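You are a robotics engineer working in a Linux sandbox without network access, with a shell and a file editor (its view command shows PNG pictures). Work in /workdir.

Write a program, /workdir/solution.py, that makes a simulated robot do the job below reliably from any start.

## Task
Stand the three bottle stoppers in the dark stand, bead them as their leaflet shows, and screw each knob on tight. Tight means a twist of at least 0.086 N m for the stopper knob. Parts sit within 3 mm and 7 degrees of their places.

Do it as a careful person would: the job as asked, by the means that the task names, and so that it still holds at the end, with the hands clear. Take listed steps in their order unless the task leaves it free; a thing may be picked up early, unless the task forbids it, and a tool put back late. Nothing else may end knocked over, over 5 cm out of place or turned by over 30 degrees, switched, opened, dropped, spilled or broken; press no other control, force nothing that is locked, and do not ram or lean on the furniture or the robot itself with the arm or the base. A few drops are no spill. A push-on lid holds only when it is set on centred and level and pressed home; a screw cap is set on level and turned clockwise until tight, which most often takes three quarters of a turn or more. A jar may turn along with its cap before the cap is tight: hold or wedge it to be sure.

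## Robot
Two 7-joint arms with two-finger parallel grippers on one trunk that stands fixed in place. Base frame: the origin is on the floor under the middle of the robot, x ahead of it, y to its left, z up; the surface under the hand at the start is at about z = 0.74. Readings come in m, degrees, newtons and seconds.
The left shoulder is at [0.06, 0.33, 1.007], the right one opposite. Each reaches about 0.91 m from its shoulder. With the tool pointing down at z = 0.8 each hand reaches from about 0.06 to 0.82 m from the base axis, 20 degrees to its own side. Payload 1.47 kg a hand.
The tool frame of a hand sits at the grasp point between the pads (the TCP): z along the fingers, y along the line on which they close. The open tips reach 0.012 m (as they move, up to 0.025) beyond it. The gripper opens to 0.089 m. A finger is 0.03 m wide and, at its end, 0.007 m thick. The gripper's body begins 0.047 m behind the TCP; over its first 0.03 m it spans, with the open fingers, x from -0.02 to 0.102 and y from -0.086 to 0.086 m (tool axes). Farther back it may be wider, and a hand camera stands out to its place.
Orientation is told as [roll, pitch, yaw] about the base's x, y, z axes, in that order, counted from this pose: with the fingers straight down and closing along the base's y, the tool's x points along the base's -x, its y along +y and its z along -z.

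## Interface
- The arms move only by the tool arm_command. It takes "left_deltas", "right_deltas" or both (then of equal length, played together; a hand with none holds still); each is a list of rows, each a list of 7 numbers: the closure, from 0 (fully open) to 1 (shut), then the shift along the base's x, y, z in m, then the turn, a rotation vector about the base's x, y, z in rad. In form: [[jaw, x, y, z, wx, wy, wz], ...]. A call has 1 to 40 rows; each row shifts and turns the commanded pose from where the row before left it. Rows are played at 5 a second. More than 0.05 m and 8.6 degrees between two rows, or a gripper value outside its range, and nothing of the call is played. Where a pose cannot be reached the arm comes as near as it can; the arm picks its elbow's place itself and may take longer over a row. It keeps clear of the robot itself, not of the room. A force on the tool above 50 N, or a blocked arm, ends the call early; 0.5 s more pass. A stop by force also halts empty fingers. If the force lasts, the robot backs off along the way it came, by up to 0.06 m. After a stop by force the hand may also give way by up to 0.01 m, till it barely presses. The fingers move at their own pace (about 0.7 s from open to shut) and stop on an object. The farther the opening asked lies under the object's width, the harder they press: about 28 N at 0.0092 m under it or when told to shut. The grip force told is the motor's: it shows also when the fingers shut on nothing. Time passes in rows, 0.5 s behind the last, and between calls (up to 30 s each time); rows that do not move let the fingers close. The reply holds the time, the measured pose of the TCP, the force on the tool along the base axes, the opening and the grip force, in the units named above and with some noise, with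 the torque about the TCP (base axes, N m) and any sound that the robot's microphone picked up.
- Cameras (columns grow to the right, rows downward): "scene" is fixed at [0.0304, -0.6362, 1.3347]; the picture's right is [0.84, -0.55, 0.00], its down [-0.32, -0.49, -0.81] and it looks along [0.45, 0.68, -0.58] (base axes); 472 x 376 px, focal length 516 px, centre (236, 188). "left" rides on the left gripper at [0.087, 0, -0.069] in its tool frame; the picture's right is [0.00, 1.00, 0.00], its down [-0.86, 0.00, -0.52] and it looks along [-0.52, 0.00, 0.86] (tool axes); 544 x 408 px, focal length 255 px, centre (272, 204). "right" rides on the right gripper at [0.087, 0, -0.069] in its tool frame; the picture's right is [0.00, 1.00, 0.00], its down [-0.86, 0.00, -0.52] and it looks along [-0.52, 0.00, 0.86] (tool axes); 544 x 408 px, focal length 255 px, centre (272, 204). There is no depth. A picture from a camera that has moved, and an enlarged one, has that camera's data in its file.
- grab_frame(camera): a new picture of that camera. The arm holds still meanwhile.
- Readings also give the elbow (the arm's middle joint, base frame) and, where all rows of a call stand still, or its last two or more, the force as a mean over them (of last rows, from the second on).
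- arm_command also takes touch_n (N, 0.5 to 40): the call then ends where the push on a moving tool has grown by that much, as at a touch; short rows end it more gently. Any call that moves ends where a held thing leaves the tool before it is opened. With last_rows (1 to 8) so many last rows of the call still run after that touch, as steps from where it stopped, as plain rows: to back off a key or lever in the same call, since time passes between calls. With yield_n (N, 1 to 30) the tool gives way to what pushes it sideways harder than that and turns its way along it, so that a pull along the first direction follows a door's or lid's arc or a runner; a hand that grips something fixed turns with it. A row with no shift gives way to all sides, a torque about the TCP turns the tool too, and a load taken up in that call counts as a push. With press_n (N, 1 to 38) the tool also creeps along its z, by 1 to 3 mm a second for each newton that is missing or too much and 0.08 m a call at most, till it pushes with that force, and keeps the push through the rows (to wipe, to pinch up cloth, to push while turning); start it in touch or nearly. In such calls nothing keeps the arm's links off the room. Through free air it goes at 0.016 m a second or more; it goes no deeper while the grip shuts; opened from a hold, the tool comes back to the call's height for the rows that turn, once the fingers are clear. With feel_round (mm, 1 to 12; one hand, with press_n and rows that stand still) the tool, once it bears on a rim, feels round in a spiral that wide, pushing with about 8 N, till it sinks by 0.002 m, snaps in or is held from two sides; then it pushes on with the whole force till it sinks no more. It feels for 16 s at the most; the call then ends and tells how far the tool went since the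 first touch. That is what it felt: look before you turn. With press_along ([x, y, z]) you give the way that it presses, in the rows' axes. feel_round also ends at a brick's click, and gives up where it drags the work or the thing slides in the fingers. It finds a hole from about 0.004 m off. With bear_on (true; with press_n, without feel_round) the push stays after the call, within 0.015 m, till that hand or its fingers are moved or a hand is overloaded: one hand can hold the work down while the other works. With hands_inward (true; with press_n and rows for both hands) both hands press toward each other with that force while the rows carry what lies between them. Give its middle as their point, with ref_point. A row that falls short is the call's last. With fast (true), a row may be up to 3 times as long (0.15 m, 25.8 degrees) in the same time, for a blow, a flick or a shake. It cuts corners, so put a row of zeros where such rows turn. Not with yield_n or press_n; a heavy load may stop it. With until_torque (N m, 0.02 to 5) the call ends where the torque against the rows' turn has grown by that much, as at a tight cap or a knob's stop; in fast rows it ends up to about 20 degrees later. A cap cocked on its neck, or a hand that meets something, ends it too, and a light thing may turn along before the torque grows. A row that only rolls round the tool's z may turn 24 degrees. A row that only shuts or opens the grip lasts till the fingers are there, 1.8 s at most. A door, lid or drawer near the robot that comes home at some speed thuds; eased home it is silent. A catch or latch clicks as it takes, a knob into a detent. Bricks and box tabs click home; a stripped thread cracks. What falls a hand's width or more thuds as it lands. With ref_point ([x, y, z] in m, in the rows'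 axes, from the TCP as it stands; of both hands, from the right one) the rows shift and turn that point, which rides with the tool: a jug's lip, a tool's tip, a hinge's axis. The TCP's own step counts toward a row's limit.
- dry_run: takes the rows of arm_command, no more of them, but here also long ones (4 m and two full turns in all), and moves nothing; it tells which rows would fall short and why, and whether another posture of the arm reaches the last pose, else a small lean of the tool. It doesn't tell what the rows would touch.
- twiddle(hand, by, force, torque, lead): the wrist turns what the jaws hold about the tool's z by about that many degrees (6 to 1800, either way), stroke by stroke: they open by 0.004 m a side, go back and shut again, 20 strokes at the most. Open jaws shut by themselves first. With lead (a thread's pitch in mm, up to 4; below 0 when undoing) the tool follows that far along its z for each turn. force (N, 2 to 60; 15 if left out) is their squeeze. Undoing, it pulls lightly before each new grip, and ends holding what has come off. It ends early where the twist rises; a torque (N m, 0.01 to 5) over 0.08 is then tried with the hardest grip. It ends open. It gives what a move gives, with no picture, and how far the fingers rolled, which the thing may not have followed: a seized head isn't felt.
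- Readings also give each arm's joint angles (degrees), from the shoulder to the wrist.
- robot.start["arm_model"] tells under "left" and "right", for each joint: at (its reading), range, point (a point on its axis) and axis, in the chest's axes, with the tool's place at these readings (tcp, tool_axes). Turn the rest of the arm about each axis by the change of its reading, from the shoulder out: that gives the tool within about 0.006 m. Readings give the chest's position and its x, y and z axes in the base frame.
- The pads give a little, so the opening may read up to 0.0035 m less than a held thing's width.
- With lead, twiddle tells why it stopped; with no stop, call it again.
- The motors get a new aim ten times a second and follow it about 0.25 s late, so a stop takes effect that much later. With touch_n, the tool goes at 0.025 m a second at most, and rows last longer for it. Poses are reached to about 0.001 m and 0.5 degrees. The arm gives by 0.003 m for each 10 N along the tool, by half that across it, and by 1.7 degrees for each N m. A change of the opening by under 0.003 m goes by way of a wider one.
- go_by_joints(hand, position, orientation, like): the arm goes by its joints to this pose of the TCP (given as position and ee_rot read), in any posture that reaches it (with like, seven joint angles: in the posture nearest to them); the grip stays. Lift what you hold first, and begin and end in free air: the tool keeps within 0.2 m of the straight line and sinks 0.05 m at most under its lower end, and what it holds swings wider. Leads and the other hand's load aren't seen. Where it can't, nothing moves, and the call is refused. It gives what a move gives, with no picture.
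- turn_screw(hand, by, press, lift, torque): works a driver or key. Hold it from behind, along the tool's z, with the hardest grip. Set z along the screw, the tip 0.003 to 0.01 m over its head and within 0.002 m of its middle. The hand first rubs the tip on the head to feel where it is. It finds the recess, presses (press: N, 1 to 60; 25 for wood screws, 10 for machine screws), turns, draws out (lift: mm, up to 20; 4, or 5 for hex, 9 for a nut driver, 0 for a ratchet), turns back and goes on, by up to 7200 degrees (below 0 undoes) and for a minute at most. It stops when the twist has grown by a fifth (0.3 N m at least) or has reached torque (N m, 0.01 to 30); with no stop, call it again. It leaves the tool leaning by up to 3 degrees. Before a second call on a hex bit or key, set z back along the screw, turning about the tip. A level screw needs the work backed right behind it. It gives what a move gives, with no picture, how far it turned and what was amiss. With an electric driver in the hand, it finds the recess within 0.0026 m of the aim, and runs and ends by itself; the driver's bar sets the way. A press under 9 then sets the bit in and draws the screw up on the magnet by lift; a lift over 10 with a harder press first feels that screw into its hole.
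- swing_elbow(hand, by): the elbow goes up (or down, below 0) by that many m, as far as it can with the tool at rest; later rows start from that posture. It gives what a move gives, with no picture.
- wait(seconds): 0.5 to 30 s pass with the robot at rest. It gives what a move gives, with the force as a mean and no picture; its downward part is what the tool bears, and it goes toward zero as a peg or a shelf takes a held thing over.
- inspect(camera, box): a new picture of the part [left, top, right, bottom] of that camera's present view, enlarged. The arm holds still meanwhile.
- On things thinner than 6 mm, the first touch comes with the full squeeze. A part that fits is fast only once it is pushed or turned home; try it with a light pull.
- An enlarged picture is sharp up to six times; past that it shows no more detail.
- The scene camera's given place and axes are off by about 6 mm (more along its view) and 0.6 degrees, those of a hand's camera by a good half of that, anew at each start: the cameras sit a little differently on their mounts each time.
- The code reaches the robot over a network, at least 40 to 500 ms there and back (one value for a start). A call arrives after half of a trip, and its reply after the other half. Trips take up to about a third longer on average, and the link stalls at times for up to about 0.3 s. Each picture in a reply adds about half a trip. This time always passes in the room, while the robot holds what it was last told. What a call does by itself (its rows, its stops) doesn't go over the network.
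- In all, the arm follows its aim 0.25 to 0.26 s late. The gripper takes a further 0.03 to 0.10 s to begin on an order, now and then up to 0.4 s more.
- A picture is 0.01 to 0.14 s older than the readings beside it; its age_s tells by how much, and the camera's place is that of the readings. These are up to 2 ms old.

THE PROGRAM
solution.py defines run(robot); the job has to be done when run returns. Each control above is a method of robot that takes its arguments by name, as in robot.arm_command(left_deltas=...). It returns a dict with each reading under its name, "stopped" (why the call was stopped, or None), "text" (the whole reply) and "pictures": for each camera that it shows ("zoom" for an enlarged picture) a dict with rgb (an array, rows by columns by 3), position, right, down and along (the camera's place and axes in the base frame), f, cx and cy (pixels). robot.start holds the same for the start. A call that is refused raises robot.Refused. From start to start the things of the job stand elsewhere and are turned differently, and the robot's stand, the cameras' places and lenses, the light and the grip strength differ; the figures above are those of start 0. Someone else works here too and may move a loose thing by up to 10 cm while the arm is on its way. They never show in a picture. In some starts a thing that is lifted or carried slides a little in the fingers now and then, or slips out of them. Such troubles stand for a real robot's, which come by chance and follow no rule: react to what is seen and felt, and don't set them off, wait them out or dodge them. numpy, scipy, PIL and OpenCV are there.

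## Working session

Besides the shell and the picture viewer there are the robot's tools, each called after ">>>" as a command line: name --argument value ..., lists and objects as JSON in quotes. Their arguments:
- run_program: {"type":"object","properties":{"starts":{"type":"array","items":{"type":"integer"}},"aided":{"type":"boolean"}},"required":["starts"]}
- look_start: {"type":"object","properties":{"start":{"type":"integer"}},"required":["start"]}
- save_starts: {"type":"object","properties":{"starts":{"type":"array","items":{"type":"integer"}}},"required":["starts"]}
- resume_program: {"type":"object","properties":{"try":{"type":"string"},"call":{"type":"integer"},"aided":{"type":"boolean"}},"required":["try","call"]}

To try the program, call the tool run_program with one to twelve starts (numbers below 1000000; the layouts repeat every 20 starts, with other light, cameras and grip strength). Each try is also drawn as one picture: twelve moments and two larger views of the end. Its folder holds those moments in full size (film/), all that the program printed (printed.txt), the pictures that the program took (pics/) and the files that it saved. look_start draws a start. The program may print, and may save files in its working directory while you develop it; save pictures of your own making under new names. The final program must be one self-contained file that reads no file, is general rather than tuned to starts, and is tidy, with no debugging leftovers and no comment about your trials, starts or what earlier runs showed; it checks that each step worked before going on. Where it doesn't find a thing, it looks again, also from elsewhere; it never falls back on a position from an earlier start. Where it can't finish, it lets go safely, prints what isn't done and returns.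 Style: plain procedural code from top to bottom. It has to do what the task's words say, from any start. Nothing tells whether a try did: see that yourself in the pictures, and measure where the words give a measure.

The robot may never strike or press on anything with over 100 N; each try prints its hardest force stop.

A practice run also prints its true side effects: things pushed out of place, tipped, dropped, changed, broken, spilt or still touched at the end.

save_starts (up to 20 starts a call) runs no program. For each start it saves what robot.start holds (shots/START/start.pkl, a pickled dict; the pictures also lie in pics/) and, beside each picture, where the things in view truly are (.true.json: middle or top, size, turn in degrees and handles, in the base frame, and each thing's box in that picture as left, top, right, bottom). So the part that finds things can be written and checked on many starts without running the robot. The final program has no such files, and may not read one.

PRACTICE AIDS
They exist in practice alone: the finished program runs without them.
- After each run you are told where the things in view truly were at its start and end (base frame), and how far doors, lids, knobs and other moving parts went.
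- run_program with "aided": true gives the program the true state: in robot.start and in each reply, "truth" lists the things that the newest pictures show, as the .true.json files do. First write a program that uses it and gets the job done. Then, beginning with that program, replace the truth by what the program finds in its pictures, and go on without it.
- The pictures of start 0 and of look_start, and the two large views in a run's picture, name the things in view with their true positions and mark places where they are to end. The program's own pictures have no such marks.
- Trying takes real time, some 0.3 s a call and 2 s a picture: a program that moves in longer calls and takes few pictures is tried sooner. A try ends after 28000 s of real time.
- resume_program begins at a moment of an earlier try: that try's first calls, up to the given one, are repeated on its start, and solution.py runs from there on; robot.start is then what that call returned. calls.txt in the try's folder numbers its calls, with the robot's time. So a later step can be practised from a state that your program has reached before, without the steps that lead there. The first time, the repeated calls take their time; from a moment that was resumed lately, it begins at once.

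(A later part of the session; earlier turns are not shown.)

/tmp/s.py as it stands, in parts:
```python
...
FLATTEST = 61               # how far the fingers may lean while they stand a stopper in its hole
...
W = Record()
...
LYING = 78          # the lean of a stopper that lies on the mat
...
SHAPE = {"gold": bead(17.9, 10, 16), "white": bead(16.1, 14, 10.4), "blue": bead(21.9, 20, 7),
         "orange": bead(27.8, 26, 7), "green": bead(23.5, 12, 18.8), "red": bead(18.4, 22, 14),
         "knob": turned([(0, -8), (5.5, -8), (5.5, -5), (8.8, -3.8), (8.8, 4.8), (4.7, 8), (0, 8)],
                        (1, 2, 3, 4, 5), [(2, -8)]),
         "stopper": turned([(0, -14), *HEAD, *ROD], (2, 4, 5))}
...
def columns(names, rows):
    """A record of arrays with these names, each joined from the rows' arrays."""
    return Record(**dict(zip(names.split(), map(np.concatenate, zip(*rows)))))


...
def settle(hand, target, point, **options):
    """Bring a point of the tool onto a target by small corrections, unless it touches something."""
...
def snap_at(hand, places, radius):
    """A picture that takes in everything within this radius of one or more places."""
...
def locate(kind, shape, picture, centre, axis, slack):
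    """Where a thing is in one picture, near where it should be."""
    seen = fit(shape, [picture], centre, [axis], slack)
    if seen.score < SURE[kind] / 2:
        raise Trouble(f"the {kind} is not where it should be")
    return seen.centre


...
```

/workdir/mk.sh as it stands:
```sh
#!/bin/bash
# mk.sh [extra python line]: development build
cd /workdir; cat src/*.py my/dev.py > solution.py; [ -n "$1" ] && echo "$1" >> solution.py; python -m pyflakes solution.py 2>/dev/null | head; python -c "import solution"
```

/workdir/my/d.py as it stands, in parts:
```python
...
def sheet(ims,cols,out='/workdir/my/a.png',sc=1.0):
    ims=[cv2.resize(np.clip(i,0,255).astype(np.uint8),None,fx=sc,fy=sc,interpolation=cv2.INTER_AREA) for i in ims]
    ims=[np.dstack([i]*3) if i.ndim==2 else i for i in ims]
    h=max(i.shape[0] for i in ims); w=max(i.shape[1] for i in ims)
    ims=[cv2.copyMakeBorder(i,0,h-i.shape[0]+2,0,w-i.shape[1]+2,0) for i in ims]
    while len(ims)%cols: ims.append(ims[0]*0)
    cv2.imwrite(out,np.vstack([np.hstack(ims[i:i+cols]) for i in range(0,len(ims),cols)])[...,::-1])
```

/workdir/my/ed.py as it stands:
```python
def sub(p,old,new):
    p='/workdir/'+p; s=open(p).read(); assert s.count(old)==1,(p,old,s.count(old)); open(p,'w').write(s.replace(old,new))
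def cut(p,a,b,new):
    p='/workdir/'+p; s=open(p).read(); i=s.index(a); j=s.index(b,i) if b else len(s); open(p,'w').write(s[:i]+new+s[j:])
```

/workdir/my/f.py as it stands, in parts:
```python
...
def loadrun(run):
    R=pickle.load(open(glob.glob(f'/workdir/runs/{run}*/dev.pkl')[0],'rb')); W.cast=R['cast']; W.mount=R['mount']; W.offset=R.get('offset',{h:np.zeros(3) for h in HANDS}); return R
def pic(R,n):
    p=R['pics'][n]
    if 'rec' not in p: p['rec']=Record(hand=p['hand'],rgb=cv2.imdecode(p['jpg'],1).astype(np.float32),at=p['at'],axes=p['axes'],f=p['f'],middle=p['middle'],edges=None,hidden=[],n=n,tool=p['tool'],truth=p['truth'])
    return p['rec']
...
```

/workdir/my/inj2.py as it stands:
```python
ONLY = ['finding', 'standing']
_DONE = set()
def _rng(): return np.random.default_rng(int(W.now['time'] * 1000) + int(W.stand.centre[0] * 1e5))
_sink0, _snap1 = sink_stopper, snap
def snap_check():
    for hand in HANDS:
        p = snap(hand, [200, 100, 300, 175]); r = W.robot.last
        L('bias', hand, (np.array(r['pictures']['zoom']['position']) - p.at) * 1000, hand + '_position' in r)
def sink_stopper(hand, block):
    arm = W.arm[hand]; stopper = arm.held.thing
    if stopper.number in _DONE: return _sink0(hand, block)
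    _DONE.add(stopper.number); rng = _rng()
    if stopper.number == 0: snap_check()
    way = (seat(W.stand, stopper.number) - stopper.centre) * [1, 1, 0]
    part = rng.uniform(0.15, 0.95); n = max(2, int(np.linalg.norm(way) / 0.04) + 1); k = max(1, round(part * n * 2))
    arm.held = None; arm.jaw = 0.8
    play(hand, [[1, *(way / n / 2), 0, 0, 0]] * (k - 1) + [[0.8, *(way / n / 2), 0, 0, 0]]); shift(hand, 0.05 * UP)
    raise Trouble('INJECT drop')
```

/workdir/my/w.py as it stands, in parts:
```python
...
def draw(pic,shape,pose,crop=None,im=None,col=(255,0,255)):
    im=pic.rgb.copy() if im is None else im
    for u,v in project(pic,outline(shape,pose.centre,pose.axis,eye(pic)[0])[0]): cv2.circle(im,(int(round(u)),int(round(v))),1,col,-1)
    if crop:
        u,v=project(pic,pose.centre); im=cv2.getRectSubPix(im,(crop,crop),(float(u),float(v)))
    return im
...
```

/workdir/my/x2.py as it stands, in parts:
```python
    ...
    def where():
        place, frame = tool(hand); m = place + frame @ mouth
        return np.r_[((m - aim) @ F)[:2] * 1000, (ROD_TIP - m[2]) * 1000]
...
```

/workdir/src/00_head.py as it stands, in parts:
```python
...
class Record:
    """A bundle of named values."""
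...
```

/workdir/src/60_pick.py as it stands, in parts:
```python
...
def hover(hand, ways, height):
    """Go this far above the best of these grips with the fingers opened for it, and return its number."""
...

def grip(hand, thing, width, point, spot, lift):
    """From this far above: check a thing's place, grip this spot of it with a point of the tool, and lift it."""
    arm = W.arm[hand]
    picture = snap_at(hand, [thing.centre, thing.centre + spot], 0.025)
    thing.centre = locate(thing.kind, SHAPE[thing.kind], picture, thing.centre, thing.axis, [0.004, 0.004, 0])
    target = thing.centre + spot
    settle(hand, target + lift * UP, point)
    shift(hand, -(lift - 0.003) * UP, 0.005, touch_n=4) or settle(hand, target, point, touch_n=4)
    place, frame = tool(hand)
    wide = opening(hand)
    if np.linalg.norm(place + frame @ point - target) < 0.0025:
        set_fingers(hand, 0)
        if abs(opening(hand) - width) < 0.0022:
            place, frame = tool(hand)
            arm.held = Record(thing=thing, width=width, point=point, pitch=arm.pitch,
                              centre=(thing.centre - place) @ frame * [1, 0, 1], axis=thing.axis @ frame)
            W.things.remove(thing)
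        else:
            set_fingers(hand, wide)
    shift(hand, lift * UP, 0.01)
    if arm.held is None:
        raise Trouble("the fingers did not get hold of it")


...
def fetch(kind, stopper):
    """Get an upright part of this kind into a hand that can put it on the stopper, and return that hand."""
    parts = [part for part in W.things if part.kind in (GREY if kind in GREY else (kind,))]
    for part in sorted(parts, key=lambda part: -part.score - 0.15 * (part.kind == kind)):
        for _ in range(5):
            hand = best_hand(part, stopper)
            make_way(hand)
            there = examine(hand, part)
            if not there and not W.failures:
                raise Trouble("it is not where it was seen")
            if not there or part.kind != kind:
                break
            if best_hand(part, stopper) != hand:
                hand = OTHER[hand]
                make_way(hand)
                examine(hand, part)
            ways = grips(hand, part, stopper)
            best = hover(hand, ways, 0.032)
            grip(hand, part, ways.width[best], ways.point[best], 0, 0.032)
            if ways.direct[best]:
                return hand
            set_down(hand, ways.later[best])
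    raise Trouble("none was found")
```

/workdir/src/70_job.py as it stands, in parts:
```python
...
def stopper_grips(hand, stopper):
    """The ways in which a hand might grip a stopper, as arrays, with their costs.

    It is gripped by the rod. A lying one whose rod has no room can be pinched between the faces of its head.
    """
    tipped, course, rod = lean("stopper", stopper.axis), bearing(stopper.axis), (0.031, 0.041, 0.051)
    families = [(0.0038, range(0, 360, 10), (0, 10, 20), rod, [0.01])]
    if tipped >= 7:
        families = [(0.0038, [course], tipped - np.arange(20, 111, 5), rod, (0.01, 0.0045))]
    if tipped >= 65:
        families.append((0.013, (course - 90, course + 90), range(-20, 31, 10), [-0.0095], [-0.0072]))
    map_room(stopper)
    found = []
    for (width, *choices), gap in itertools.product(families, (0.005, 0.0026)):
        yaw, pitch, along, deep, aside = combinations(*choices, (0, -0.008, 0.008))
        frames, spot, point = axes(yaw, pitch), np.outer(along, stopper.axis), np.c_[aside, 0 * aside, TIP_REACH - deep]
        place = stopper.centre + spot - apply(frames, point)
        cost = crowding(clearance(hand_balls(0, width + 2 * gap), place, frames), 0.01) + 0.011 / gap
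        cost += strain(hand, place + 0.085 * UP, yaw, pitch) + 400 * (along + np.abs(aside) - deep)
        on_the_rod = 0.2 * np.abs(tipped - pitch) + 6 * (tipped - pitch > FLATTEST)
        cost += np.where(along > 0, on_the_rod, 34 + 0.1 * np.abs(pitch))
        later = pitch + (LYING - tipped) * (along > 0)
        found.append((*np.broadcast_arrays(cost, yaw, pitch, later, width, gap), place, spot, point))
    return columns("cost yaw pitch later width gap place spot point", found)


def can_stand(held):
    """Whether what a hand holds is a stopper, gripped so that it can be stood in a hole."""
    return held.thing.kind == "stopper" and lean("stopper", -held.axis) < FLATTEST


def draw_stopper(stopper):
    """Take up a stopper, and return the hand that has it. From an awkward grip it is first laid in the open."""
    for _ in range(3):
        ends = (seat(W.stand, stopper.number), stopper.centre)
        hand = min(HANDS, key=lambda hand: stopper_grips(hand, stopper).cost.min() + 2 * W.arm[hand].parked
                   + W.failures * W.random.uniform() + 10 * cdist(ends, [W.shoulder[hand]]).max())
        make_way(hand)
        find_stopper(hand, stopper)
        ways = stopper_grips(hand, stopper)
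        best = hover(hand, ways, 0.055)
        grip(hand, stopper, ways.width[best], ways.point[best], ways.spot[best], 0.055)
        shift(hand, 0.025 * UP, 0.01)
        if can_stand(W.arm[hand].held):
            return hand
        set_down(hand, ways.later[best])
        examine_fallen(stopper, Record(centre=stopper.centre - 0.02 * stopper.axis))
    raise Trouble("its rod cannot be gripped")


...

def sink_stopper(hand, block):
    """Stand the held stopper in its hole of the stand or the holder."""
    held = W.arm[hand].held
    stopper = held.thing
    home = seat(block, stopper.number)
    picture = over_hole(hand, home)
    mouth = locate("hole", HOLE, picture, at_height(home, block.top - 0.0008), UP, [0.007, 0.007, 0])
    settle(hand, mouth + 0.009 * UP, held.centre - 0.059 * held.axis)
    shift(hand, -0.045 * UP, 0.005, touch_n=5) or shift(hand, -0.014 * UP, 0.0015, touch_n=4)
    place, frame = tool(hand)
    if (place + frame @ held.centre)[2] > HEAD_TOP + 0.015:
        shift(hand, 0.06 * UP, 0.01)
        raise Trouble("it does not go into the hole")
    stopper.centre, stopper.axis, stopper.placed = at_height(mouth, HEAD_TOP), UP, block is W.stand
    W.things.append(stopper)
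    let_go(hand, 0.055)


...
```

>>> resume_program --try "038_start165" --call 79 --aided true

```text
start 165: the program crashed; ended at 167 s after 0 calls; force stops 0; side effects: none; picture: runs/041_start165/film.png
truly, at the start (base frame, m): dark stopper stand middle [0.459, -0.057, 0.766], turned -93.0 degrees; bottle stopper middle [0.553, -0.018, 0.807], turned -69.0 degrees; gold disc bead middle [0.315, 0.024, 0.745], turned -62.0 degrees; blue ball bead middle [0.577, -0.215, 0.75], turned -142.0 degrees; gold disc bead middle [0.35, 0.163, 0.754], turned -74.0 degrees; white ball bead middle [0.277, -0.332, 0.747], turned 134.0 degrees; bottle stopper middle [0.572, -0.067, 0.807], turned -69.0 degrees; white ball bead middle [0.635, 0.054, 0.747], turned -179.0 degrees; orange ball bead middle [0.362, -0.016, 0.753], turned -130.0 degrees; white ball bead middle [0.5, 0.231, 0.747], turned -25.0 degrees; bottle stopper middle [0.591, -0.115, 0.807], turned -69.0 degrees; green ring bead middle [0.431, -0.267, 0.755], turned 11.0 degrees; gold disc bead middle [0.358, -0.117, 0.745], turned -134.0 degrees; red barrel bead middle [0.277, -0.214, 0.751], turned -43.0 degrees; gold disc bead middle [0.26, -0.147, 0.745], turned 176.0 degrees; stopper knob middle [0.332, -0.304, 0.748], turned 52.0 degrees
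truly, at the end (base frame, m): dark stopper stand middle [0.456, -0.056, 0.766], turned -91.0 degrees; bottle stopper middle [0.532, -0.072, 0.755], turned -156.0 degrees; gold disc bead middle [0.315, 0.024, 0.745], turned -62.0 degrees; blue ball bead middle [0.577, -0.215, 0.75], turned -142.0 degrees; gold disc bead middle [0.35, 0.163, 0.754], turned -74.0 degrees; white ball bead middle [0.277, -0.332, 0.747], turned 134.0 degrees; bottle stopper middle [0.573, -0.067, 0.807], turned -70.0 degrees; white ball bead middle [0.635, 0.054, 0.747], turned -179.0 degrees; orange ball bead middle [0.362, -0.016, 0.753], turned -130.0 degrees; white ball bead middle [0.5, 0.231, 0.747], turned -25.0 degrees; bottle stopper middle [0.591, -0.115, 0.807], turned -70.0 degrees; green ring bead middle [0.431, -0.267, 0.755], turned 11.0 degrees; gold disc bead middle [0.358, -0.117, 0.745], turned -134.0 degrees; red barrel bead middle [0.277, -0.214, 0.751], turned -43.0 degrees; gold disc bead middle [0.26, -0.147, 0.745], turned 176.0 degrees; stopper knob middle [0.332, -0.304, 0.748], turned 52.0 degrees
Traceback (most recent call last):
  File "solution.py", line 1727, in run
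    try: _run(_Robot(robot))
         ~~~~^^^^^^^^^^^^^^^
  File "solution.py", line 1642, in run
    begin(robot)
    ~~~~~^^^^^^^
  File "solution.py", line 1740, in begin
    s = dict(robot.start); s['pictures'] = {h: robot.grab_frame(camera=h)['pictures'][h] for h in HANDS}
                                               ~~~~~~~~~~~~~~~~^^^^^^^^^^
  File "solution.py", line 1717, in call
    if W.now.get('time', 0) > 2300: L('!! too long'); raise KeyboardInterrupt
       ^^^^^
AttributeError: 'Record' object has no attribute 'now'

Traceback (most recent call last):
  File "solution.py", line 1731, in run
    print('time', W.now['time'], 'calls', W.robot.n, 'real %d' % (_time.time() - t0), 'MB', resource.getrusage(0).ru_maxrss // 1024)
                  ^^^^^
AttributeError: 'Record' object has no attribute 'now'
```

```bash
cd /workdir && sed -i 's/robot.grab_frame/robot.r.grab_frame/' my/inj4.py && ./mk.sh "$(cat my/inj4.py)"
```

```text
(no output)
```

>>> resume_program --try "038_start165" --call 79 --aided true

```text
start 165: the program ran to its end; ended at 672 s after 260 calls; force stops 0; side effects: none; picture: runs/042_start165/film.png
truly, at the start (base frame, m): dark stopper stand middle [0.459, -0.057, 0.766], turned -93.0 degrees; bottle stopper middle [0.553, -0.018, 0.807], turned -69.0 degrees; gold disc bead middle [0.315, 0.024, 0.745], turned -62.0 degrees; blue ball bead middle [0.577, -0.215, 0.75], turned -142.0 degrees; gold disc bead middle [0.35, 0.163, 0.754], turned -74.0 degrees; white ball bead middle [0.277, -0.332, 0.747], turned 134.0 degrees; bottle stopper middle [0.572, -0.067, 0.807], turned -69.0 degrees; white ball bead middle [0.635, 0.054, 0.747], turned -179.0 degrees; orange ball bead middle [0.362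, -0.016, 0.753], turned -130.0 degrees; white ball bead middle [0.5, 0.231, 0.747], turned -25.0 degrees; bottle stopper middle [0.591, -0.115, 0.807], turned -69.0 degrees; green ring bead middle [0.431, -0.267, 0.755], turned 11.0 degrees; gold disc bead middle [0.358, -0.117, 0.745], turned -134.0 degrees; red barrel bead middle [0.277, -0.214, 0.751], turned -43.0 degrees; gold disc bead middle [0.26, -0.147, 0.745], turned 176.0 degrees; stopper knob middle [0.332, -0.304, 0.748], turned 52.0 degrees
truly, at the end (base frame, m): dark stopper stand middle [0.455, -0.056, 0.766], turned -91.0 degrees; bottle stopper middle [0.457, 0.002, 0.807], turned -13.0 degrees; gold disc bead middle [0.315, 0.024, 0.745], turned -62.0 degrees; blue ball bead middle [0.577, -0.215, 0.75], turned -142.0 degrees; gold disc bead middle [0.35, 0.163, 0.754], turned -74.0 degrees; white ball bead middle [0.277, -0.332, 0.747], turned 134.0 degrees; bottle stopper middle [0.455, -0.056, 0.807], turned 4.0 degrees; white ball bead middle [0.635, 0.054, 0.747], turned -179.0 degrees; orange ball bead middle [0.362, -0.016, 0.753], turned -130.0 degrees; white ball bead middle [0.5, 0.231, 0.747], turned -25.0 degrees; bottle stopper middle [0.454, -0.114, 0.807], turned 0.0 degrees; green ring bead middle [0.431, -0.267, 0.755], turned 11.0 degrees; gold disc bead middle [0.358, -0.117, 0.745], turned -134.0 degrees; red barrel bead middle [0.277, -0.214, 0.751], turned -43.0 degrees; gold disc bead middle [0.26, -0.147, 0.745], turned 176.0 degrees; stopper knob middle [0.332, -0.304, 0.748], turned 52.0 degrees
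time 671.2 calls 258 real 592 MB 342
```

```bash
cd /workdir && grep -v survey runs/042_start165/log.txt | cut -c1-180 | head -30; cd my; cat > v2.py <<'EOF'
from f import *
out=[]
for a in sys.argv[1:]:
    r,ns=a.split(':'); R=loadrun(r)
    for n in map(int,ns.split(',')):
        p=pic(R,n); im=p.rgb.copy()
        fs=[f for f in R['fits'] if n in f['pics']]
        for f in sorted(fs,key=lambda f:-f['score'])[:1]: draw(p,Record(**f['shape']),Record(centre=f['centre'],axis=f['axis']),im=im)
        im=cv2.resize(im,(400,300),interpolation=cv2.INTER_AREA); cv2.putText(im,f'{r[-3:]} p{n}',(3,16),0,0.55,(255,255,0),2); out.append(im)
sheet(out,4)
EOF
```

```text
 167.0 == finding the things MB 128 real 3
 242.6 calib right [0.1 0.6 0. ] [-0.1  0.9  0.6 -2.8 -7.1  5.4] [455.8 -56.4 792. ] 88.5
 272.1 calib left [1.4 1.2 0. ] [-0.6  0.1 -2.8 -9.9 -0.1  0.2] [455.7 -56.3 792. ] 88.6
 272.1 == standing stopper 1 MB 342 real 134
 283.9   fit#30 find_stopper stopper p16 -0.04 moved [-2.3 -1.1  0. ] lean 0
 294.8   fit#31 find_stopper stopper p17 -0.04 moved [11.4  6.6  0. ] lean 0
 353.2   fit#32 <genexpr> rod p28 0.14 moved [  5.9  -0.8 -11.1] lean 78
 353.2   fit#33 <genexpr> rod p28 0.03 moved [ 14.2   0.2 -15.7] lean 90
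 384.4   fit#34 find_stopper stopper p29 0.17 moved [0.  0.1 0. ] lean 78 err [-0.1  0.4  1. ]
 390.9   at hover left [518. -68. 839.] yaw 23 pitch -20 cost 41.9 off [-1.5 -0.7  0.9] J [ 42  30   6 100 -31  47 -89]
 392.1   fit#35 grip stopper p30 0.08 moved [0.4 0.6 0. ] lean 78 err [0.2 1.  1. ]
 419.3   at set_down left [303.  67. 814.] yaw 134 pitch -20 cost 4.2 off [ 0.9 -0.1  1.5] J [ 43   9   4 132   0  60   2]
 430.6   stop set_down {'touch_n': 2} row 11 (left hand): z 0.7837 F [-0.4, 0.0, 0.8]
 450.7   fit#36 <genexpr> rod p33 0.16 moved [  6.2   6.  -10.9] lean 78
 450.7   fit#37 <genexpr> rod p33 -0.01 moved [-10.5  -0.6 -17.7] lean 92
 468.1   fit#38 find_stopper stopper p34 0.22 moved [ 0.3 -0.7  0. ] lean 78 err [-0.4 -0.8  1.1]
 478.3   at hover left [332. 105. 831.] yaw 40 pitch 58 cost 17.8 off [ 2.2 -1.7  1.5] J [ 119  -68 -103  131  -16   64 -104]
 479.5   fit#39 grip stopper p35 0.24 moved [-0.4  0.1  0. ] lean 78 err [-0.8 -0.7  1.1]
 506.1   at over_hole left [457. -10. 924.] yaw 89 pitch -20 cost 0.0 off [ 1.8 -1.4  0.6] J [175 -56 -98  87 -60 105 -12]
 506.1   held p36 [ 4.3  0.1 43.9] lean 0.4 err [ 0.8 -0.3 -1.4] 1
 506.1   fit#46 sink_stopper hole p36 0.71 moved [-0.4 -0.3  0. ] lean 0
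 519.0   stop sink_stopper {'touch_n': 4} row 8 (left hand):  z 0.8492 F [-0.4, 0.5, 0.1]
 525.7   fit#47 find_stopper stopper p37 0.19 moved [-0.4  0.5  0. ] lean 0 err [-0.4 -0.8  0. ]
 525.7 == standing stopper 2 MB 342 real 436
 537.5   fit#48 find_stopper stopper p38 -0.05 moved [3.9 3.3 0. ] lean 0
 547.9   fit#49 find_stopper stopper p39 0.20 moved [-0.9 -0.6  0. ] lean 0 err [0.1 0.4 0. ]
 551.2   fit#50 find_stopper stopper p40 0.21 moved [ 0.3 -0.1  0. ] lean 0 err [0.4 0.3 0. ]
 556.6   at hover right [573. -67. 907.] yaw -169 pitch 0 cost 10.6 off [ 0.4 -0.8  0.1] J [  9  25  21  96 -10  61  23]
 557.9   fit#51 grip stopper p41 0.24 moved [ 0.1 -0.1  0. ] lean 0 err [0.5 0.2 0. ]
 582.8   at over_hole right [456. -56. 927.] yaw -100 pitch 0 cost 0.0 off [-0.7 -0.8  0.6] J [  4   5  32 118  -3  57 -43]
```

```bash
cd /workdir/my && python v2.py 042_start165:30,32,35,36
```

```text
(no output)
```

View /workdir/my/a.png

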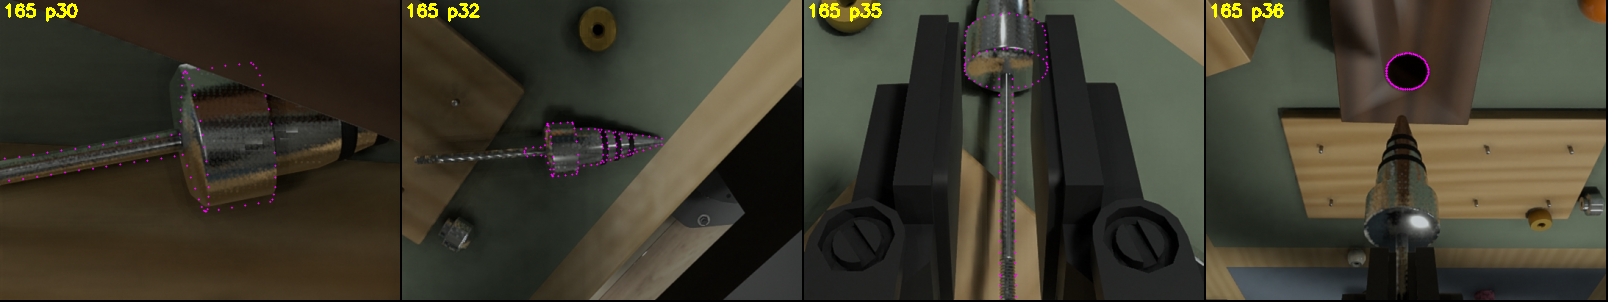

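```bash
cd /workdir/my && cat > e1.py <<'EOF'
from ed import *
cut('src/60_pick.py','def grip(hand','    settle(hand, target + lift','''def check_place(hand, thing):
    """Look once more at a thing that the hand is about to grip."""
    shape = SHAPE[thing.kind]
    middle = thing.centre + shape.profile[[0, -1], 1].mean() * thing.axis
    picture = snap_at(hand, [thing.centre, middle], 0.025)
    thing.centre = locate(thing.kind, shape, picture, thing.centre, thing.axis, [0.004, 0.004, 0])


def grip(hand, thing, width, point, spot, lift):
    """From this far above: grip this spot of a thing with a point of the tool, and lift it."""
    arm, target = W.arm[hand], thing.centre + spot
''')
sub('src/60_pick.py','''            best = hover(hand, ways, 0.032)
''','''            best = hover(hand, ways, 0.032)
            check_place(hand, part)
''')
sub('src/70_job.py','''        best = hover(hand, ways, 0.055)
''','''        best = hover(hand, ways, 0.055)
        if ways.by_rod[best]:
            check_place(hand, stopper)
''')
cut('src/70_job.py','        on_the_rod = 0.2','def can_stand','''        by_rod, slant = along > 0, tipped - pitch
        cost += np.where(by_rod, 0.2 * np.abs(slant) + 6 * (slant > FLATTEST), 34 + 0.1 * np.abs(pitch))
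        later = np.where(by_rod, LYING - slant, pitch)
        found.append((*np.broadcast_arrays(cost, yaw, pitch, later, width, gap, by_rod), place, spot, point))
    return columns("cost yaw pitch later width gap by_rod place spot point", found)


''')
s=open('inj2.py').read(); i=s.index('def snap_check'); j=s.index('def sink_stopper'); s=s[:i]+s[j:]; s=s.replace("    if stopper.number == 0: snap_check()\n",""); open('inj2.py','w').write(s)
EOF
python e1.py; cd ..; cat src/*.py > /tmp/s.py; awk 'length>120' /tmp/s.py; python my/undef.py /tmp/s.py | grep -v unused | head; ./mk.sh "$(cat my/inj2.py)"
```

```text
(no output)
```

>>> run_program --starts '[160,161,164,165,168,169]' --aided true

```text
start 160: the program ran to its end; ended at 647 s after 415 calls; force stops 0; side effects: none; picture: runs/043_start160/film.png
truly, at the start (base frame, m): dark stopper stand middle [0.391, -0.024, 0.766], turned -98.0 degrees; bottle stopper middle [0.486, 0.039, 0.807], turned -94.0 degrees; gold disc bead middle [0.302, 0.132, 0.745], turned -10.0 degrees; blue ball bead middle [0.333, -0.27, 0.75], turned 160.0 degrees; gold disc bead middle [0.427, 0.276, 0.754], turned 28.0 degrees; white ball bead middle [0.442, -0.264, 0.747], turned -90.0 degrees; bottle stopper middle [0.482, -0.013, 0.807], turned -94.0 degrees; white ball bead middle [0.312, -0.085, 0.747], turned 117.0 degrees; orange ball bead middle [0.552, -0.178, 0.753], turned 108.0 degrees; white ball bead middle [0.26, 0.085, 0.747], turned 79.0 degrees; bottle stopper middle [0.479, -0.065, 0.807], turned -94.0 degrees; green ring bead middle [0.297, -0.006, 0.746], turned -90.0 degrees; gold disc bead middle [0.3, 0.2, 0.745], turned -123.0 degrees; red barrel bead middle [0.422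, -0.192, 0.76], turned 138.0 degrees; gold disc bead middle [0.24, 0.04, 0.745], turned 37.0 degrees; stopper knob middle [0.573, -0.064, 0.748], turned 4.0 degrees
truly, at the end (base frame, m): dark stopper stand middle [0.388, -0.025, 0.766], turned -96.0 degrees; bottle stopper middle [0.393, 0.033, 0.807], turned -31.0 degrees; gold disc bead middle [0.302, 0.132, 0.745], turned -10.0 degrees; blue ball bead middle [0.333, -0.27, 0.75], turned 160.0 degrees; gold disc bead middle [0.427, 0.276, 0.754], turned 28.0 degrees; white ball bead middle [0.442, -0.264, 0.747], turned -90.0 degrees; bottle stopper middle [0.388, -0.024, 0.807], turned -119.0 degrees; white ball bead middle [0.312, -0.085, 0.747], turned 117.0 degrees; orange ball bead middle [0.552, -0.178, 0.753], turned 108.0 degrees; white ball bead middle [0.26, 0.085, 0.747], turned 79.0 degrees; bottle stopper middle [0.383, -0.083, 0.807], turned -51.0 degrees; green ring bead middle [0.297, -0.006, 0.746], turned -90.0 degrees; gold disc bead middle [0.3, 0.2, 0.745], turned -123.0 degrees; red barrel bead middle [0.421, -0.195, 0.76], turned 138.0 degrees; gold disc bead middle [0.24, 0.04, 0.745], turned 37.0 degrees; stopper knob middle [0.573, -0.064, 0.748], turned 4.0 degrees
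standing stopper 1: INJECT drop
standing stopper 2: INJECT drop
standing stopper 3: INJECT drop
time 646.5 calls 415 real 812 MB 352

start 161: the program ran to its end; ended at 645 s after 364 calls; force stops 0; side effects: none; picture: runs/043_start161/film.png
truly, at the start (base frame, m): dark stopper stand middle [0.405, -0.043, 0.766], turned -91.0 degrees; bottle stopper middle [0.495, -0.003, 0.807], turned -76.0 degrees; gold disc bead middle [0.631, 0.187, 0.745], turned -48.0 degrees; blue ball bead middle [0.316, -0.138, 0.75], turned -25.0 degrees; gold disc bead middle [0.271, 0.002, 0.745], turned 85.0 degrees; white ball bead middle [0.293, -0.321, 0.747], turned -125.0 degrees; bottle stopper middle [0.507, -0.053, 0.807], turned -76.0 degrees; white ball bead middle [0.502, 0.223, 0.747], turned 70.0 degrees; orange ball bead middle [0.533, -0.18, 0.753], turned -44.0 degrees; white ball bead middle [0.227, 0.062, 0.747], turned -133.0 degrees; bottle stopper middle [0.52, -0.103, 0.807], turned -76.0 degrees; green ring bead middle [0.429, -0.331, 0.746], turned -130.0 degrees; gold disc bead middle [0.314, -0.033, 0.745], turned -84.0 degrees; red barrel bead middle [0.401, -0.144, 0.751], turned 138.0 degrees; gold disc bead middle [0.521, -0.23, 0.745], turned -58.0 degrees; stopper knob middle [0.334, -0.321, 0.748], turned 37.0 degrees
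truly, at the end (base frame, m): dark stopper stand middle [0.404, -0.043, 0.766], turned -91.0 degrees; bottle stopper middle [0.453, -0.05, 0.755], turned -142.0 degrees; gold disc bead middle [0.631, 0.187, 0.745], turned -48.0 degrees; blue ball bead middle [0.316, -0.138, 0.75], turned -25.0 degrees; gold disc bead middle [0.271, 0.002, 0.745], turned 85.0 degrees; white ball bead middle [0.293, -0.321, 0.747], turned -125.0 degrees; bottle stopper middle [0.507, -0.053, 0.807], turned -76.0 degrees; white ball bead middle [0.502, 0.223, 0.747], turned 70.0 degrees; orange ball bead middle [0.533, -0.18, 0.753], turned -44.0 degrees; white ball bead middle [0.227, 0.062, 0.747], turned -133.0 degrees; bottle stopper middle [0.52, -0.104, 0.807], turned -77.0 degrees; green ring bead middle [0.429, -0.331, 0.746], turned -130.0 degrees; gold disc bead middle [0.314, -0.033, 0.745], turned -84.0 degrees; gold disc bead middle [0.521, -0.23, 0.745], turned -58.0 degrees; stopper knob middle [0.334, -0.321, 0.748], turned 37.0 degrees; stopper knob middle [0.421, 0.221, 0.748], turned -165.0 degrees
standing stopper 1: INJECT drop
standing stopper 1: no clear pose is in reach
standing stopper 1: no clear pose is in reach
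standing stopper 1: no clear pose is in reach
standing stopper 1: no clear pose is in reach
Not done: standing stopper 1, standing stopper 2, standing stopper 3, gold bead on stopper 1, white bead on stopper 2, green bead on stopper 3, blue bead on stopper 1, orange bead on stopper 2, gold bead on stopper 3, gold bead on stopper 1, white bead on stopper 2, red bead on stopper 3, white bead on stopper 1, gold bead on stopper 3, knob on stopper 1, knob on stopper 2, knob on stopper 3
time 645.0 calls 364 real 804 MB 356

start 164: the program ran to its end; ended at 935 s after 530 calls; force stops 0; side effects: none; picture: runs/043_start164/film.png
truly, at the start (base frame, m): dark stopper stand middle [0.38, 0.034, 0.766], turned 91.0 degrees; bottle stopper middle [0.495, 0.115, 0.807], turned -87.0 degrees; gold disc bead middle [0.416, 0.218, 0.754], turned -172.0 degrees; blue ball bead middle [0.525, -0.094, 0.75], turned -122.0 degrees; gold disc bead middle [0.256, 0.246, 0.745], turned 83.0 degrees; white ball bead middle [0.467, -0.123, 0.756], turned -48.0 degrees; bottle stopper middle [0.497, 0.063, 0.807], turned -87.0 degrees; white ball bead middle [0.221, -0.105, 0.747], turned 175.0 degrees; orange ball bead middle [0.568, -0.211, 0.753], turned -84.0 degrees; white ball bead middle [0.436, 0.182, 0.756], turned 56.0 degrees; bottle stopper middle [0.5, 0.011, 0.807], turned -87.0 degrees; green ring bead middle [0.308, 0.027, 0.746], turned 43.0 degrees; gold disc bead middle [0.257, 0.032, 0.745], turned 158.0 degrees; red barrel bead middle [0.235, -0.064, 0.751], turned 56.0 degrees; gold disc bead middle [0.413, -0.103, 0.754], turned 97.0 degrees; stopper knob middle [0.293, -0.022, 0.748], turned 153.0 degrees
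truly, at the end (base frame, m): dark stopper stand middle [0.376, 0.035, 0.766], turned 92.0 degrees; bottle stopper middle [0.374, 0.093, 0.807], turned 120.0 degrees; gold disc bead middle [0.416, 0.218, 0.754], turned -172.0 degrees; blue ball bead middle [0.525, -0.094, 0.75], turned -122.0 degrees; gold disc bead middle [0.256, 0.246, 0.745], turned 83.0 degrees; white ball bead middle [0.467, -0.123, 0.756], turned -48.0 degrees; bottle stopper middle [0.376, 0.035, 0.807], turned -5.0 degrees; white ball bead middle [0.221, -0.105, 0.747], turned 175.0 degrees; orange ball bead middle [0.568, -0.211, 0.753], turned -84.0 degrees; white ball bead middle [0.436, 0.182, 0.756], turned 56.0 degrees; bottle stopper middle [0.378, -0.022, 0.807], turned 5.0 degrees; green ring bead middle [0.308, 0.027, 0.746], turned 43.0 degrees; gold disc bead middle [0.257, 0.032, 0.745], turned 158.0 degrees; red barrel bead middle [0.235, -0.064, 0.751], turned 56.0 degrees; gold disc bead middle [0.413, -0.103, 0.754], turned 97.0 degrees; stopper knob middle [0.293, -0.022, 0.748], turned 153.0 degrees
standing stopper 1: INJECT drop
standing stopper 2: INJECT drop
standing stopper 3: INJECT drop
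standing stopper 3: the fingers did not get hold of it
time 934.9 calls 530 real 1131 MB 352

start 165: the program ran to its end; ended at 934 s after 462 calls; force stops 0; side effects: none; picture: runs/043_start165/film.png
truly, at the start (base frame, m): dark stopper stand middle [0.459, -0.057, 0.766], turned -93.0 degrees; bottle stopper middle [0.553, -0.018, 0.807], turned -69.0 degrees; gold disc bead middle [0.315, 0.024, 0.745], turned -62.0 degrees; blue ball bead middle [0.577, -0.215, 0.75], turned -142.0 degrees; gold disc bead middle [0.35, 0.163, 0.754], turned -74.0 degrees; white ball bead middle [0.277, -0.332, 0.747], turned 134.0 degrees; bottle stopper middle [0.572, -0.067, 0.807], turned -69.0 degrees; white ball bead middle [0.635, 0.054, 0.747], turned -179.0 degrees; orange ball bead middle [0.362, -0.016, 0.753], turned -130.0 degrees; white ball bead middle [0.5, 0.231, 0.747], turned -25.0 degrees; bottle stopper middle [0.591, -0.115, 0.807], turned -69.0 degrees; green ring bead middle [0.431, -0.267, 0.755], turned 11.0 degrees; gold disc bead middle [0.358, -0.117, 0.745], turned -134.0 degrees; red barrel bead middle [0.277, -0.214, 0.751], turned -43.0 degrees; gold disc bead middle [0.26, -0.147, 0.745], turned 176.0 degrees; stopper knob middle [0.332, -0.304, 0.748], turned 52.0 degrees
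truly, at the end (base frame, m): dark stopper stand middle [0.458, -0.056, 0.766], turned -93.0 degrees; bottle stopper middle [0.462, 0.002, 0.807], turned 147.0 degrees; gold disc bead middle [0.315, 0.024, 0.745], turned -62.0 degrees; gold disc bead middle [0.35, 0.163, 0.754], turned -74.0 degrees; white ball bead middle [0.277, -0.332, 0.747], turned 134.0 degrees; bottle stopper middle [0.458, -0.057, 0.807], turned -95.0 degrees; white ball bead middle [0.635, 0.054, 0.747], turned -179.0 degrees; orange ball bead middle [0.346, -0.018, 0.753], turned 88.0 degrees; white ball bead middle [0.5, 0.231, 0.747], turned -25.0 degrees; bottle stopper middle [0.455, -0.114, 0.807], turned 117.0 degrees; green ring bead middle [0.431, -0.267, 0.755], turned 11.0 degrees; gold disc bead middle [0.358, -0.117, 0.745], turned -134.0 degrees; red barrel bead middle [0.277, -0.214, 0.751], turned -43.0 degrees; gold disc bead middle [0.26, -0.147, 0.745], turned 176.0 degrees; stopper knob middle [0.332, -0.304, 0.748], turned 52.0 degrees; stopper knob middle [0.312, 0.149, 0.749], turned -87.0 degrees
standing stopper 1: INJECT drop
standing stopper 2: INJECT drop
standing stopper 3: INJECT drop
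standing stopper 3: it slipped out of the fingers
time 933.2 calls 462 real 1036 MB 351

start 168: the program ran to its end; ended at 991 s after 521 calls; force stops 0; side effects: none; picture: runs/043_start168/film.png
truly, at the start (base frame, m): dark stopper stand middle [0.45, 0.059, 0.766], turned -91.0 degrees; bottle stopper middle [0.55, 0.114, 0.807], turned -73.0 degrees; gold disc bead middle [0.26, 0.245, 0.745], turned 96.0 degrees; blue ball bead middle [0.508, -0.203, 0.75], turned -163.0 degrees; gold disc bead middle [0.635, 0.238, 0.745], turned -137.0 degrees; white ball bead middle [0.33, 0.027, 0.747], turned 39.0 degrees; bottle stopper middle [0.566, 0.064, 0.807], turned -73.0 degrees; white ball bead middle [0.283, 0.041, 0.747], turned -72.0 degrees; orange ball bead middle [0.434, -0.203, 0.753], turned -68.0 degrees; white ball bead middle [0.259, 0.208, 0.747], turned -73.0 degrees; bottle stopper middle [0.581, 0.015, 0.807], turned -73.0 degrees; green ring bead middle [0.307, -0.099, 0.746], turned 70.0 degrees; gold disc bead middle [0.358, 0.349, 0.745], turned -129.0 degrees; red barrel bead middle [0.368, 0.104, 0.751], turned 102.0 degrees; gold disc bead middle [0.658, -0.078, 0.745], turned 16.0 degrees; stopper knob middle [0.602, -0.097, 0.749], turned -82.0 degrees
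truly, at the end (base frame, m): dark stopper stand middle [0.449, 0.059, 0.766], turned -92.0 degrees; bottle stopper middle [0.451, 0.116, 0.807], turned 125.0 degrees; gold disc bead middle [0.26, 0.245, 0.745], turned 96.0 degrees; blue ball bead middle [0.508, -0.203, 0.75], turned -163.0 degrees; gold disc bead middle [0.635, 0.238, 0.745], turned -137.0 degrees; white ball bead middle [0.329, 0.026, 0.747], turned 38.0 degrees; bottle stopper middle [0.449, 0.059, 0.807], turned 158.0 degrees; white ball bead middle [0.283, 0.041, 0.747], turned -72.0 degrees; orange ball bead middle [0.434, -0.203, 0.753], turned -68.0 degrees; white ball bead middle [0.259, 0.208, 0.747], turned -73.0 degrees; bottle stopper middle [0.448, 0.001, 0.807], turned -144.0 degrees; green ring bead middle [0.307, -0.099, 0.746], turned 70.0 degrees; gold disc bead middle [0.358, 0.349, 0.745], turned -129.0 degrees; red barrel bead middle [0.368, 0.104, 0.751], turned 102.0 degrees; gold disc bead middle [0.658, -0.078, 0.745], turned 16.0 degrees; stopper knob middle [0.602, -0.097, 0.749], turned -82.0 degrees
standing stopper 1: INJECT drop
standing stopper 2: INJECT drop
standing stopper 3: INJECT drop
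time 990.4 calls 521 real 1141 MB 343

start 169: the program ran to its end; ended at 830 s after 460 calls; force stops 0; side effects: none; picture: runs/043_start169/film.png
truly, at the start (base frame, m): dark stopper stand middle [0.497, 0.035, 0.766], turned -102.0 degrees; bottle stopper middle [0.601, 0.161, 0.807], turned -93.0 degrees; gold disc bead middle [0.389, -0.038, 0.745], turned 117.0 degrees; blue ball bead middle [0.301, -0.18, 0.751], turned 145.0 degrees; gold disc bead middle [0.338, 0.168, 0.754], turned 103.0 degrees; white ball bead middle [0.345, -0.212, 0.747], turned 175.0 degrees; bottle stopper middle [0.599, 0.109, 0.807], turned -93.0 degrees; white ball bead middle [0.414, 0.383, 0.747], turned 7.0 degrees; orange ball bead middle [0.267, -0.173, 0.753], turned -175.0 degrees; white ball bead middle [0.377, 0.313, 0.747], turned -109.0 degrees; bottle stopper middle [0.596, 0.057, 0.807], turned -93.0 degrees; green ring bead middle [0.261, -0.057, 0.746], turned -41.0 degrees; gold disc bead middle [0.59, 0.222, 0.745], turned -27.0 degrees; red barrel bead middle [0.35, -0.082, 0.76], turned 73.0 degrees; gold disc bead middle [0.589, -0.088, 0.745], turned -150.0 degrees; stopper knob middle [0.459, -0.225, 0.748], turned -125.0 degrees
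truly, at the end (base frame, m): dark stopper stand middle [0.496, 0.039, 0.766], turned -101.0 degrees; bottle stopper middle [0.507, 0.095, 0.807], turned 147.0 degrees; gold disc bead middle [0.389, -0.038, 0.745], turned 117.0 degrees; blue ball bead middle [0.301, -0.18, 0.751], turned 145.0 degrees; gold disc bead middle [0.338, 0.168, 0.754], turned 103.0 degrees; white ball bead middle [0.345, -0.212, 0.747], turned 175.0 degrees; bottle stopper middle [0.497, 0.039, 0.807], turned -19.0 degrees; white ball bead middle [0.414, 0.383, 0.747], turned 7.0 degrees; orange ball bead middle [0.267, -0.173, 0.753], turned -175.0 degrees; white ball bead middle [0.377, 0.313, 0.747], turned -109.0 degrees; bottle stopper middle [0.486, -0.018, 0.807], turned -2.0 degrees; green ring bead middle [0.261, -0.057, 0.746], turned -41.0 degrees; gold disc bead middle [0.59, 0.222, 0.745], turned -27.0 degrees; red barrel bead middle [0.35, -0.082, 0.76], turned 73.0 degrees; gold disc bead middle [0.589, -0.088, 0.745], turned -150.0 degrees; stopper knob middle [0.459, -0.225, 0.748], turned -125.0 degrees
standing stopper 1: INJECT drop
standing stopper 2: INJECT drop
standing stopper 3: INJECT drop
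time 829.2 calls 460 real 996 MB 348
```

```bash
cd /workdir; grep -v "survey\|at look" runs/043_start161/log.txt | cut -c1-170 | sed -n 8,16p; echo; grep -v "survey\|at look" runs/043_start164/log.txt | grep -B6 "did not get" | cut -c1-170; echo; grep -v "survey\|at look" runs/043_start165/log.txt | grep -B8 "slipped" | cut -c1-190; grep -o "^ *[0-9.]* survey\|or0.[0-9]*([0-9,-]*)\|^ *[0-9.]* !!.\{32\}" runs/043_start165/log.txt | tr '\n' ' '; echo; grep -c "at set_down" runs/043*/log.txt; grep -h REFUSED runs/043*/log.txt | cut -c1-100; cd my; python v2.py 043_start161:38,39,40,41
```

```text
 125.8 !!  standing stopper 1 INJECT drop ['sink_stopper']
 170.1   fit#30 find_stopper stopper p26 -0.04 moved [4.4 3.  0. ] lean 0
 178.5   fit#31 find_stopper stopper p27 -0.04 moved [10.7  6.6  0. ] lean 0
 221.7   fit#32 <genexpr> rod p38 0.14 moved [  3.6   1.1 -11.6] lean 77
 221.7   fit#33 <genexpr> rod p38 0.03 moved [ 11.1  -2.  -22.4] lean 53
 240.9   fit#34 find_stopper stopper p39 0.12 moved [ 3.7 -3.5  0. ] lean 77 err [ 4.3 -2.5  0.8]
 242.8 !!  standing stopper 1 no clear pose is in reach ['draw_stopper', 'hover', 'go_to_best', 'go_to_best']
 286.0   fit#35 find_stopper stopper p48 -0.04 moved [4.3 4.9 0. ] lean 0
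 294.7   fit#36 find_stopper stopper p49 -0.00 moved [-8.2  3.1  0. ] lean 0

 587.6   fit#63 find_stopper stopper p80 -0.05 moved [12.5 -8.8  0. ] lean 0
 596.6   fit#64 find_stopper stopper p81 -0.03 moved [4.3 3.7 0. ] lean 0
 646.4   fit#65 <genexpr> rod p92 0.01 moved [-16.8 -11.4  17.8] lean 87
 646.4   fit#66 <genexpr> rod p92 0.18 moved [-3.5  3.5 -0.1] lean 91
 665.9   fit#67 find_stopper stopper p93 0.21 moved [-0.7 -0.3  0. ] lean 91 err [ 0.3 -0.3  1.3]
 670.4   at hover left [439.  35. 880.] yaw 241 pitch -20 cost 39.7 off [ 2.4  0.  -0.4] J [ 49   9 -19 123  30  52  72]
 688.4 !!  standing stopper 3 the fingers did not get hold of it ['draw_stopper', 'grip']

 603.3   fit#62 find_stopper stopper p70 -0.02 moved [-5.3 -0.3  0. ] lean 0
 661.3   fit#63 <genexpr> rod p81 0.02 moved [  0.2   9.5 -24.2] lean 43 err [ 6.2  5.5 -9.2]
 661.3   fit#64 <genexpr> rod p81 0.01 moved [  6.5 -17.2 -21.4] lean 92
 695.5   fit#65 <genexpr> rod p84 0.17 moved [17.2 -0.6  3. ] lean 53
 695.5   fit#66 <genexpr> rod p84 0.03 moved [-12.2  -7.  -18.9] lean 89 err [-12.2  -8.    0.1]
 715.7   fit#67 find_stopper stopper p85 0.24 moved [-0.2 -0.1  0. ] lean 53 err [ 0.9 -0.1  0.8]
 723.7   at hover right [ 487. -109.  876.] yaw -185 pitch -6 cost 32.0 off [-0.7 -1.7 -0.8] J [ 13  12  13 117   0  56  32]
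 724.9   fit#68 check_place stopper p86 0.28 moved [0.4 0.4 0. ] lean 53 err [1.3 0.3 0.8]
 743.3 !!  standing stopper 3 it slipped out of the fingers ['draw_stopper', 'grip', 'shift', 'play', 'play']
  42.3 survey or0.56(364,-16)  110.4 survey or0.56(362,-15)  154.2 !!  standing stopper 1 INJECT drop  194.9 survey or0.57(346,-16)  386.9 !!  standing stopper 2 INJECT drop  428.2 survey or0.56(346,-16)  537.8 !!  standing stopper 3 INJECT drop  578.3 survey or0.57(346,-16)  743.3 !!  standing stopper 3 it slipped   785.6 survey or0.56(346,-16) 
runs/043_start160/log.txt:0
runs/043_start161/log.txt:0
runs/043_start164/log.txt:1
runs/043_start165/log.txt:0
runs/043_start168/log.txt:3
runs/043_start169/log.txt:1
```

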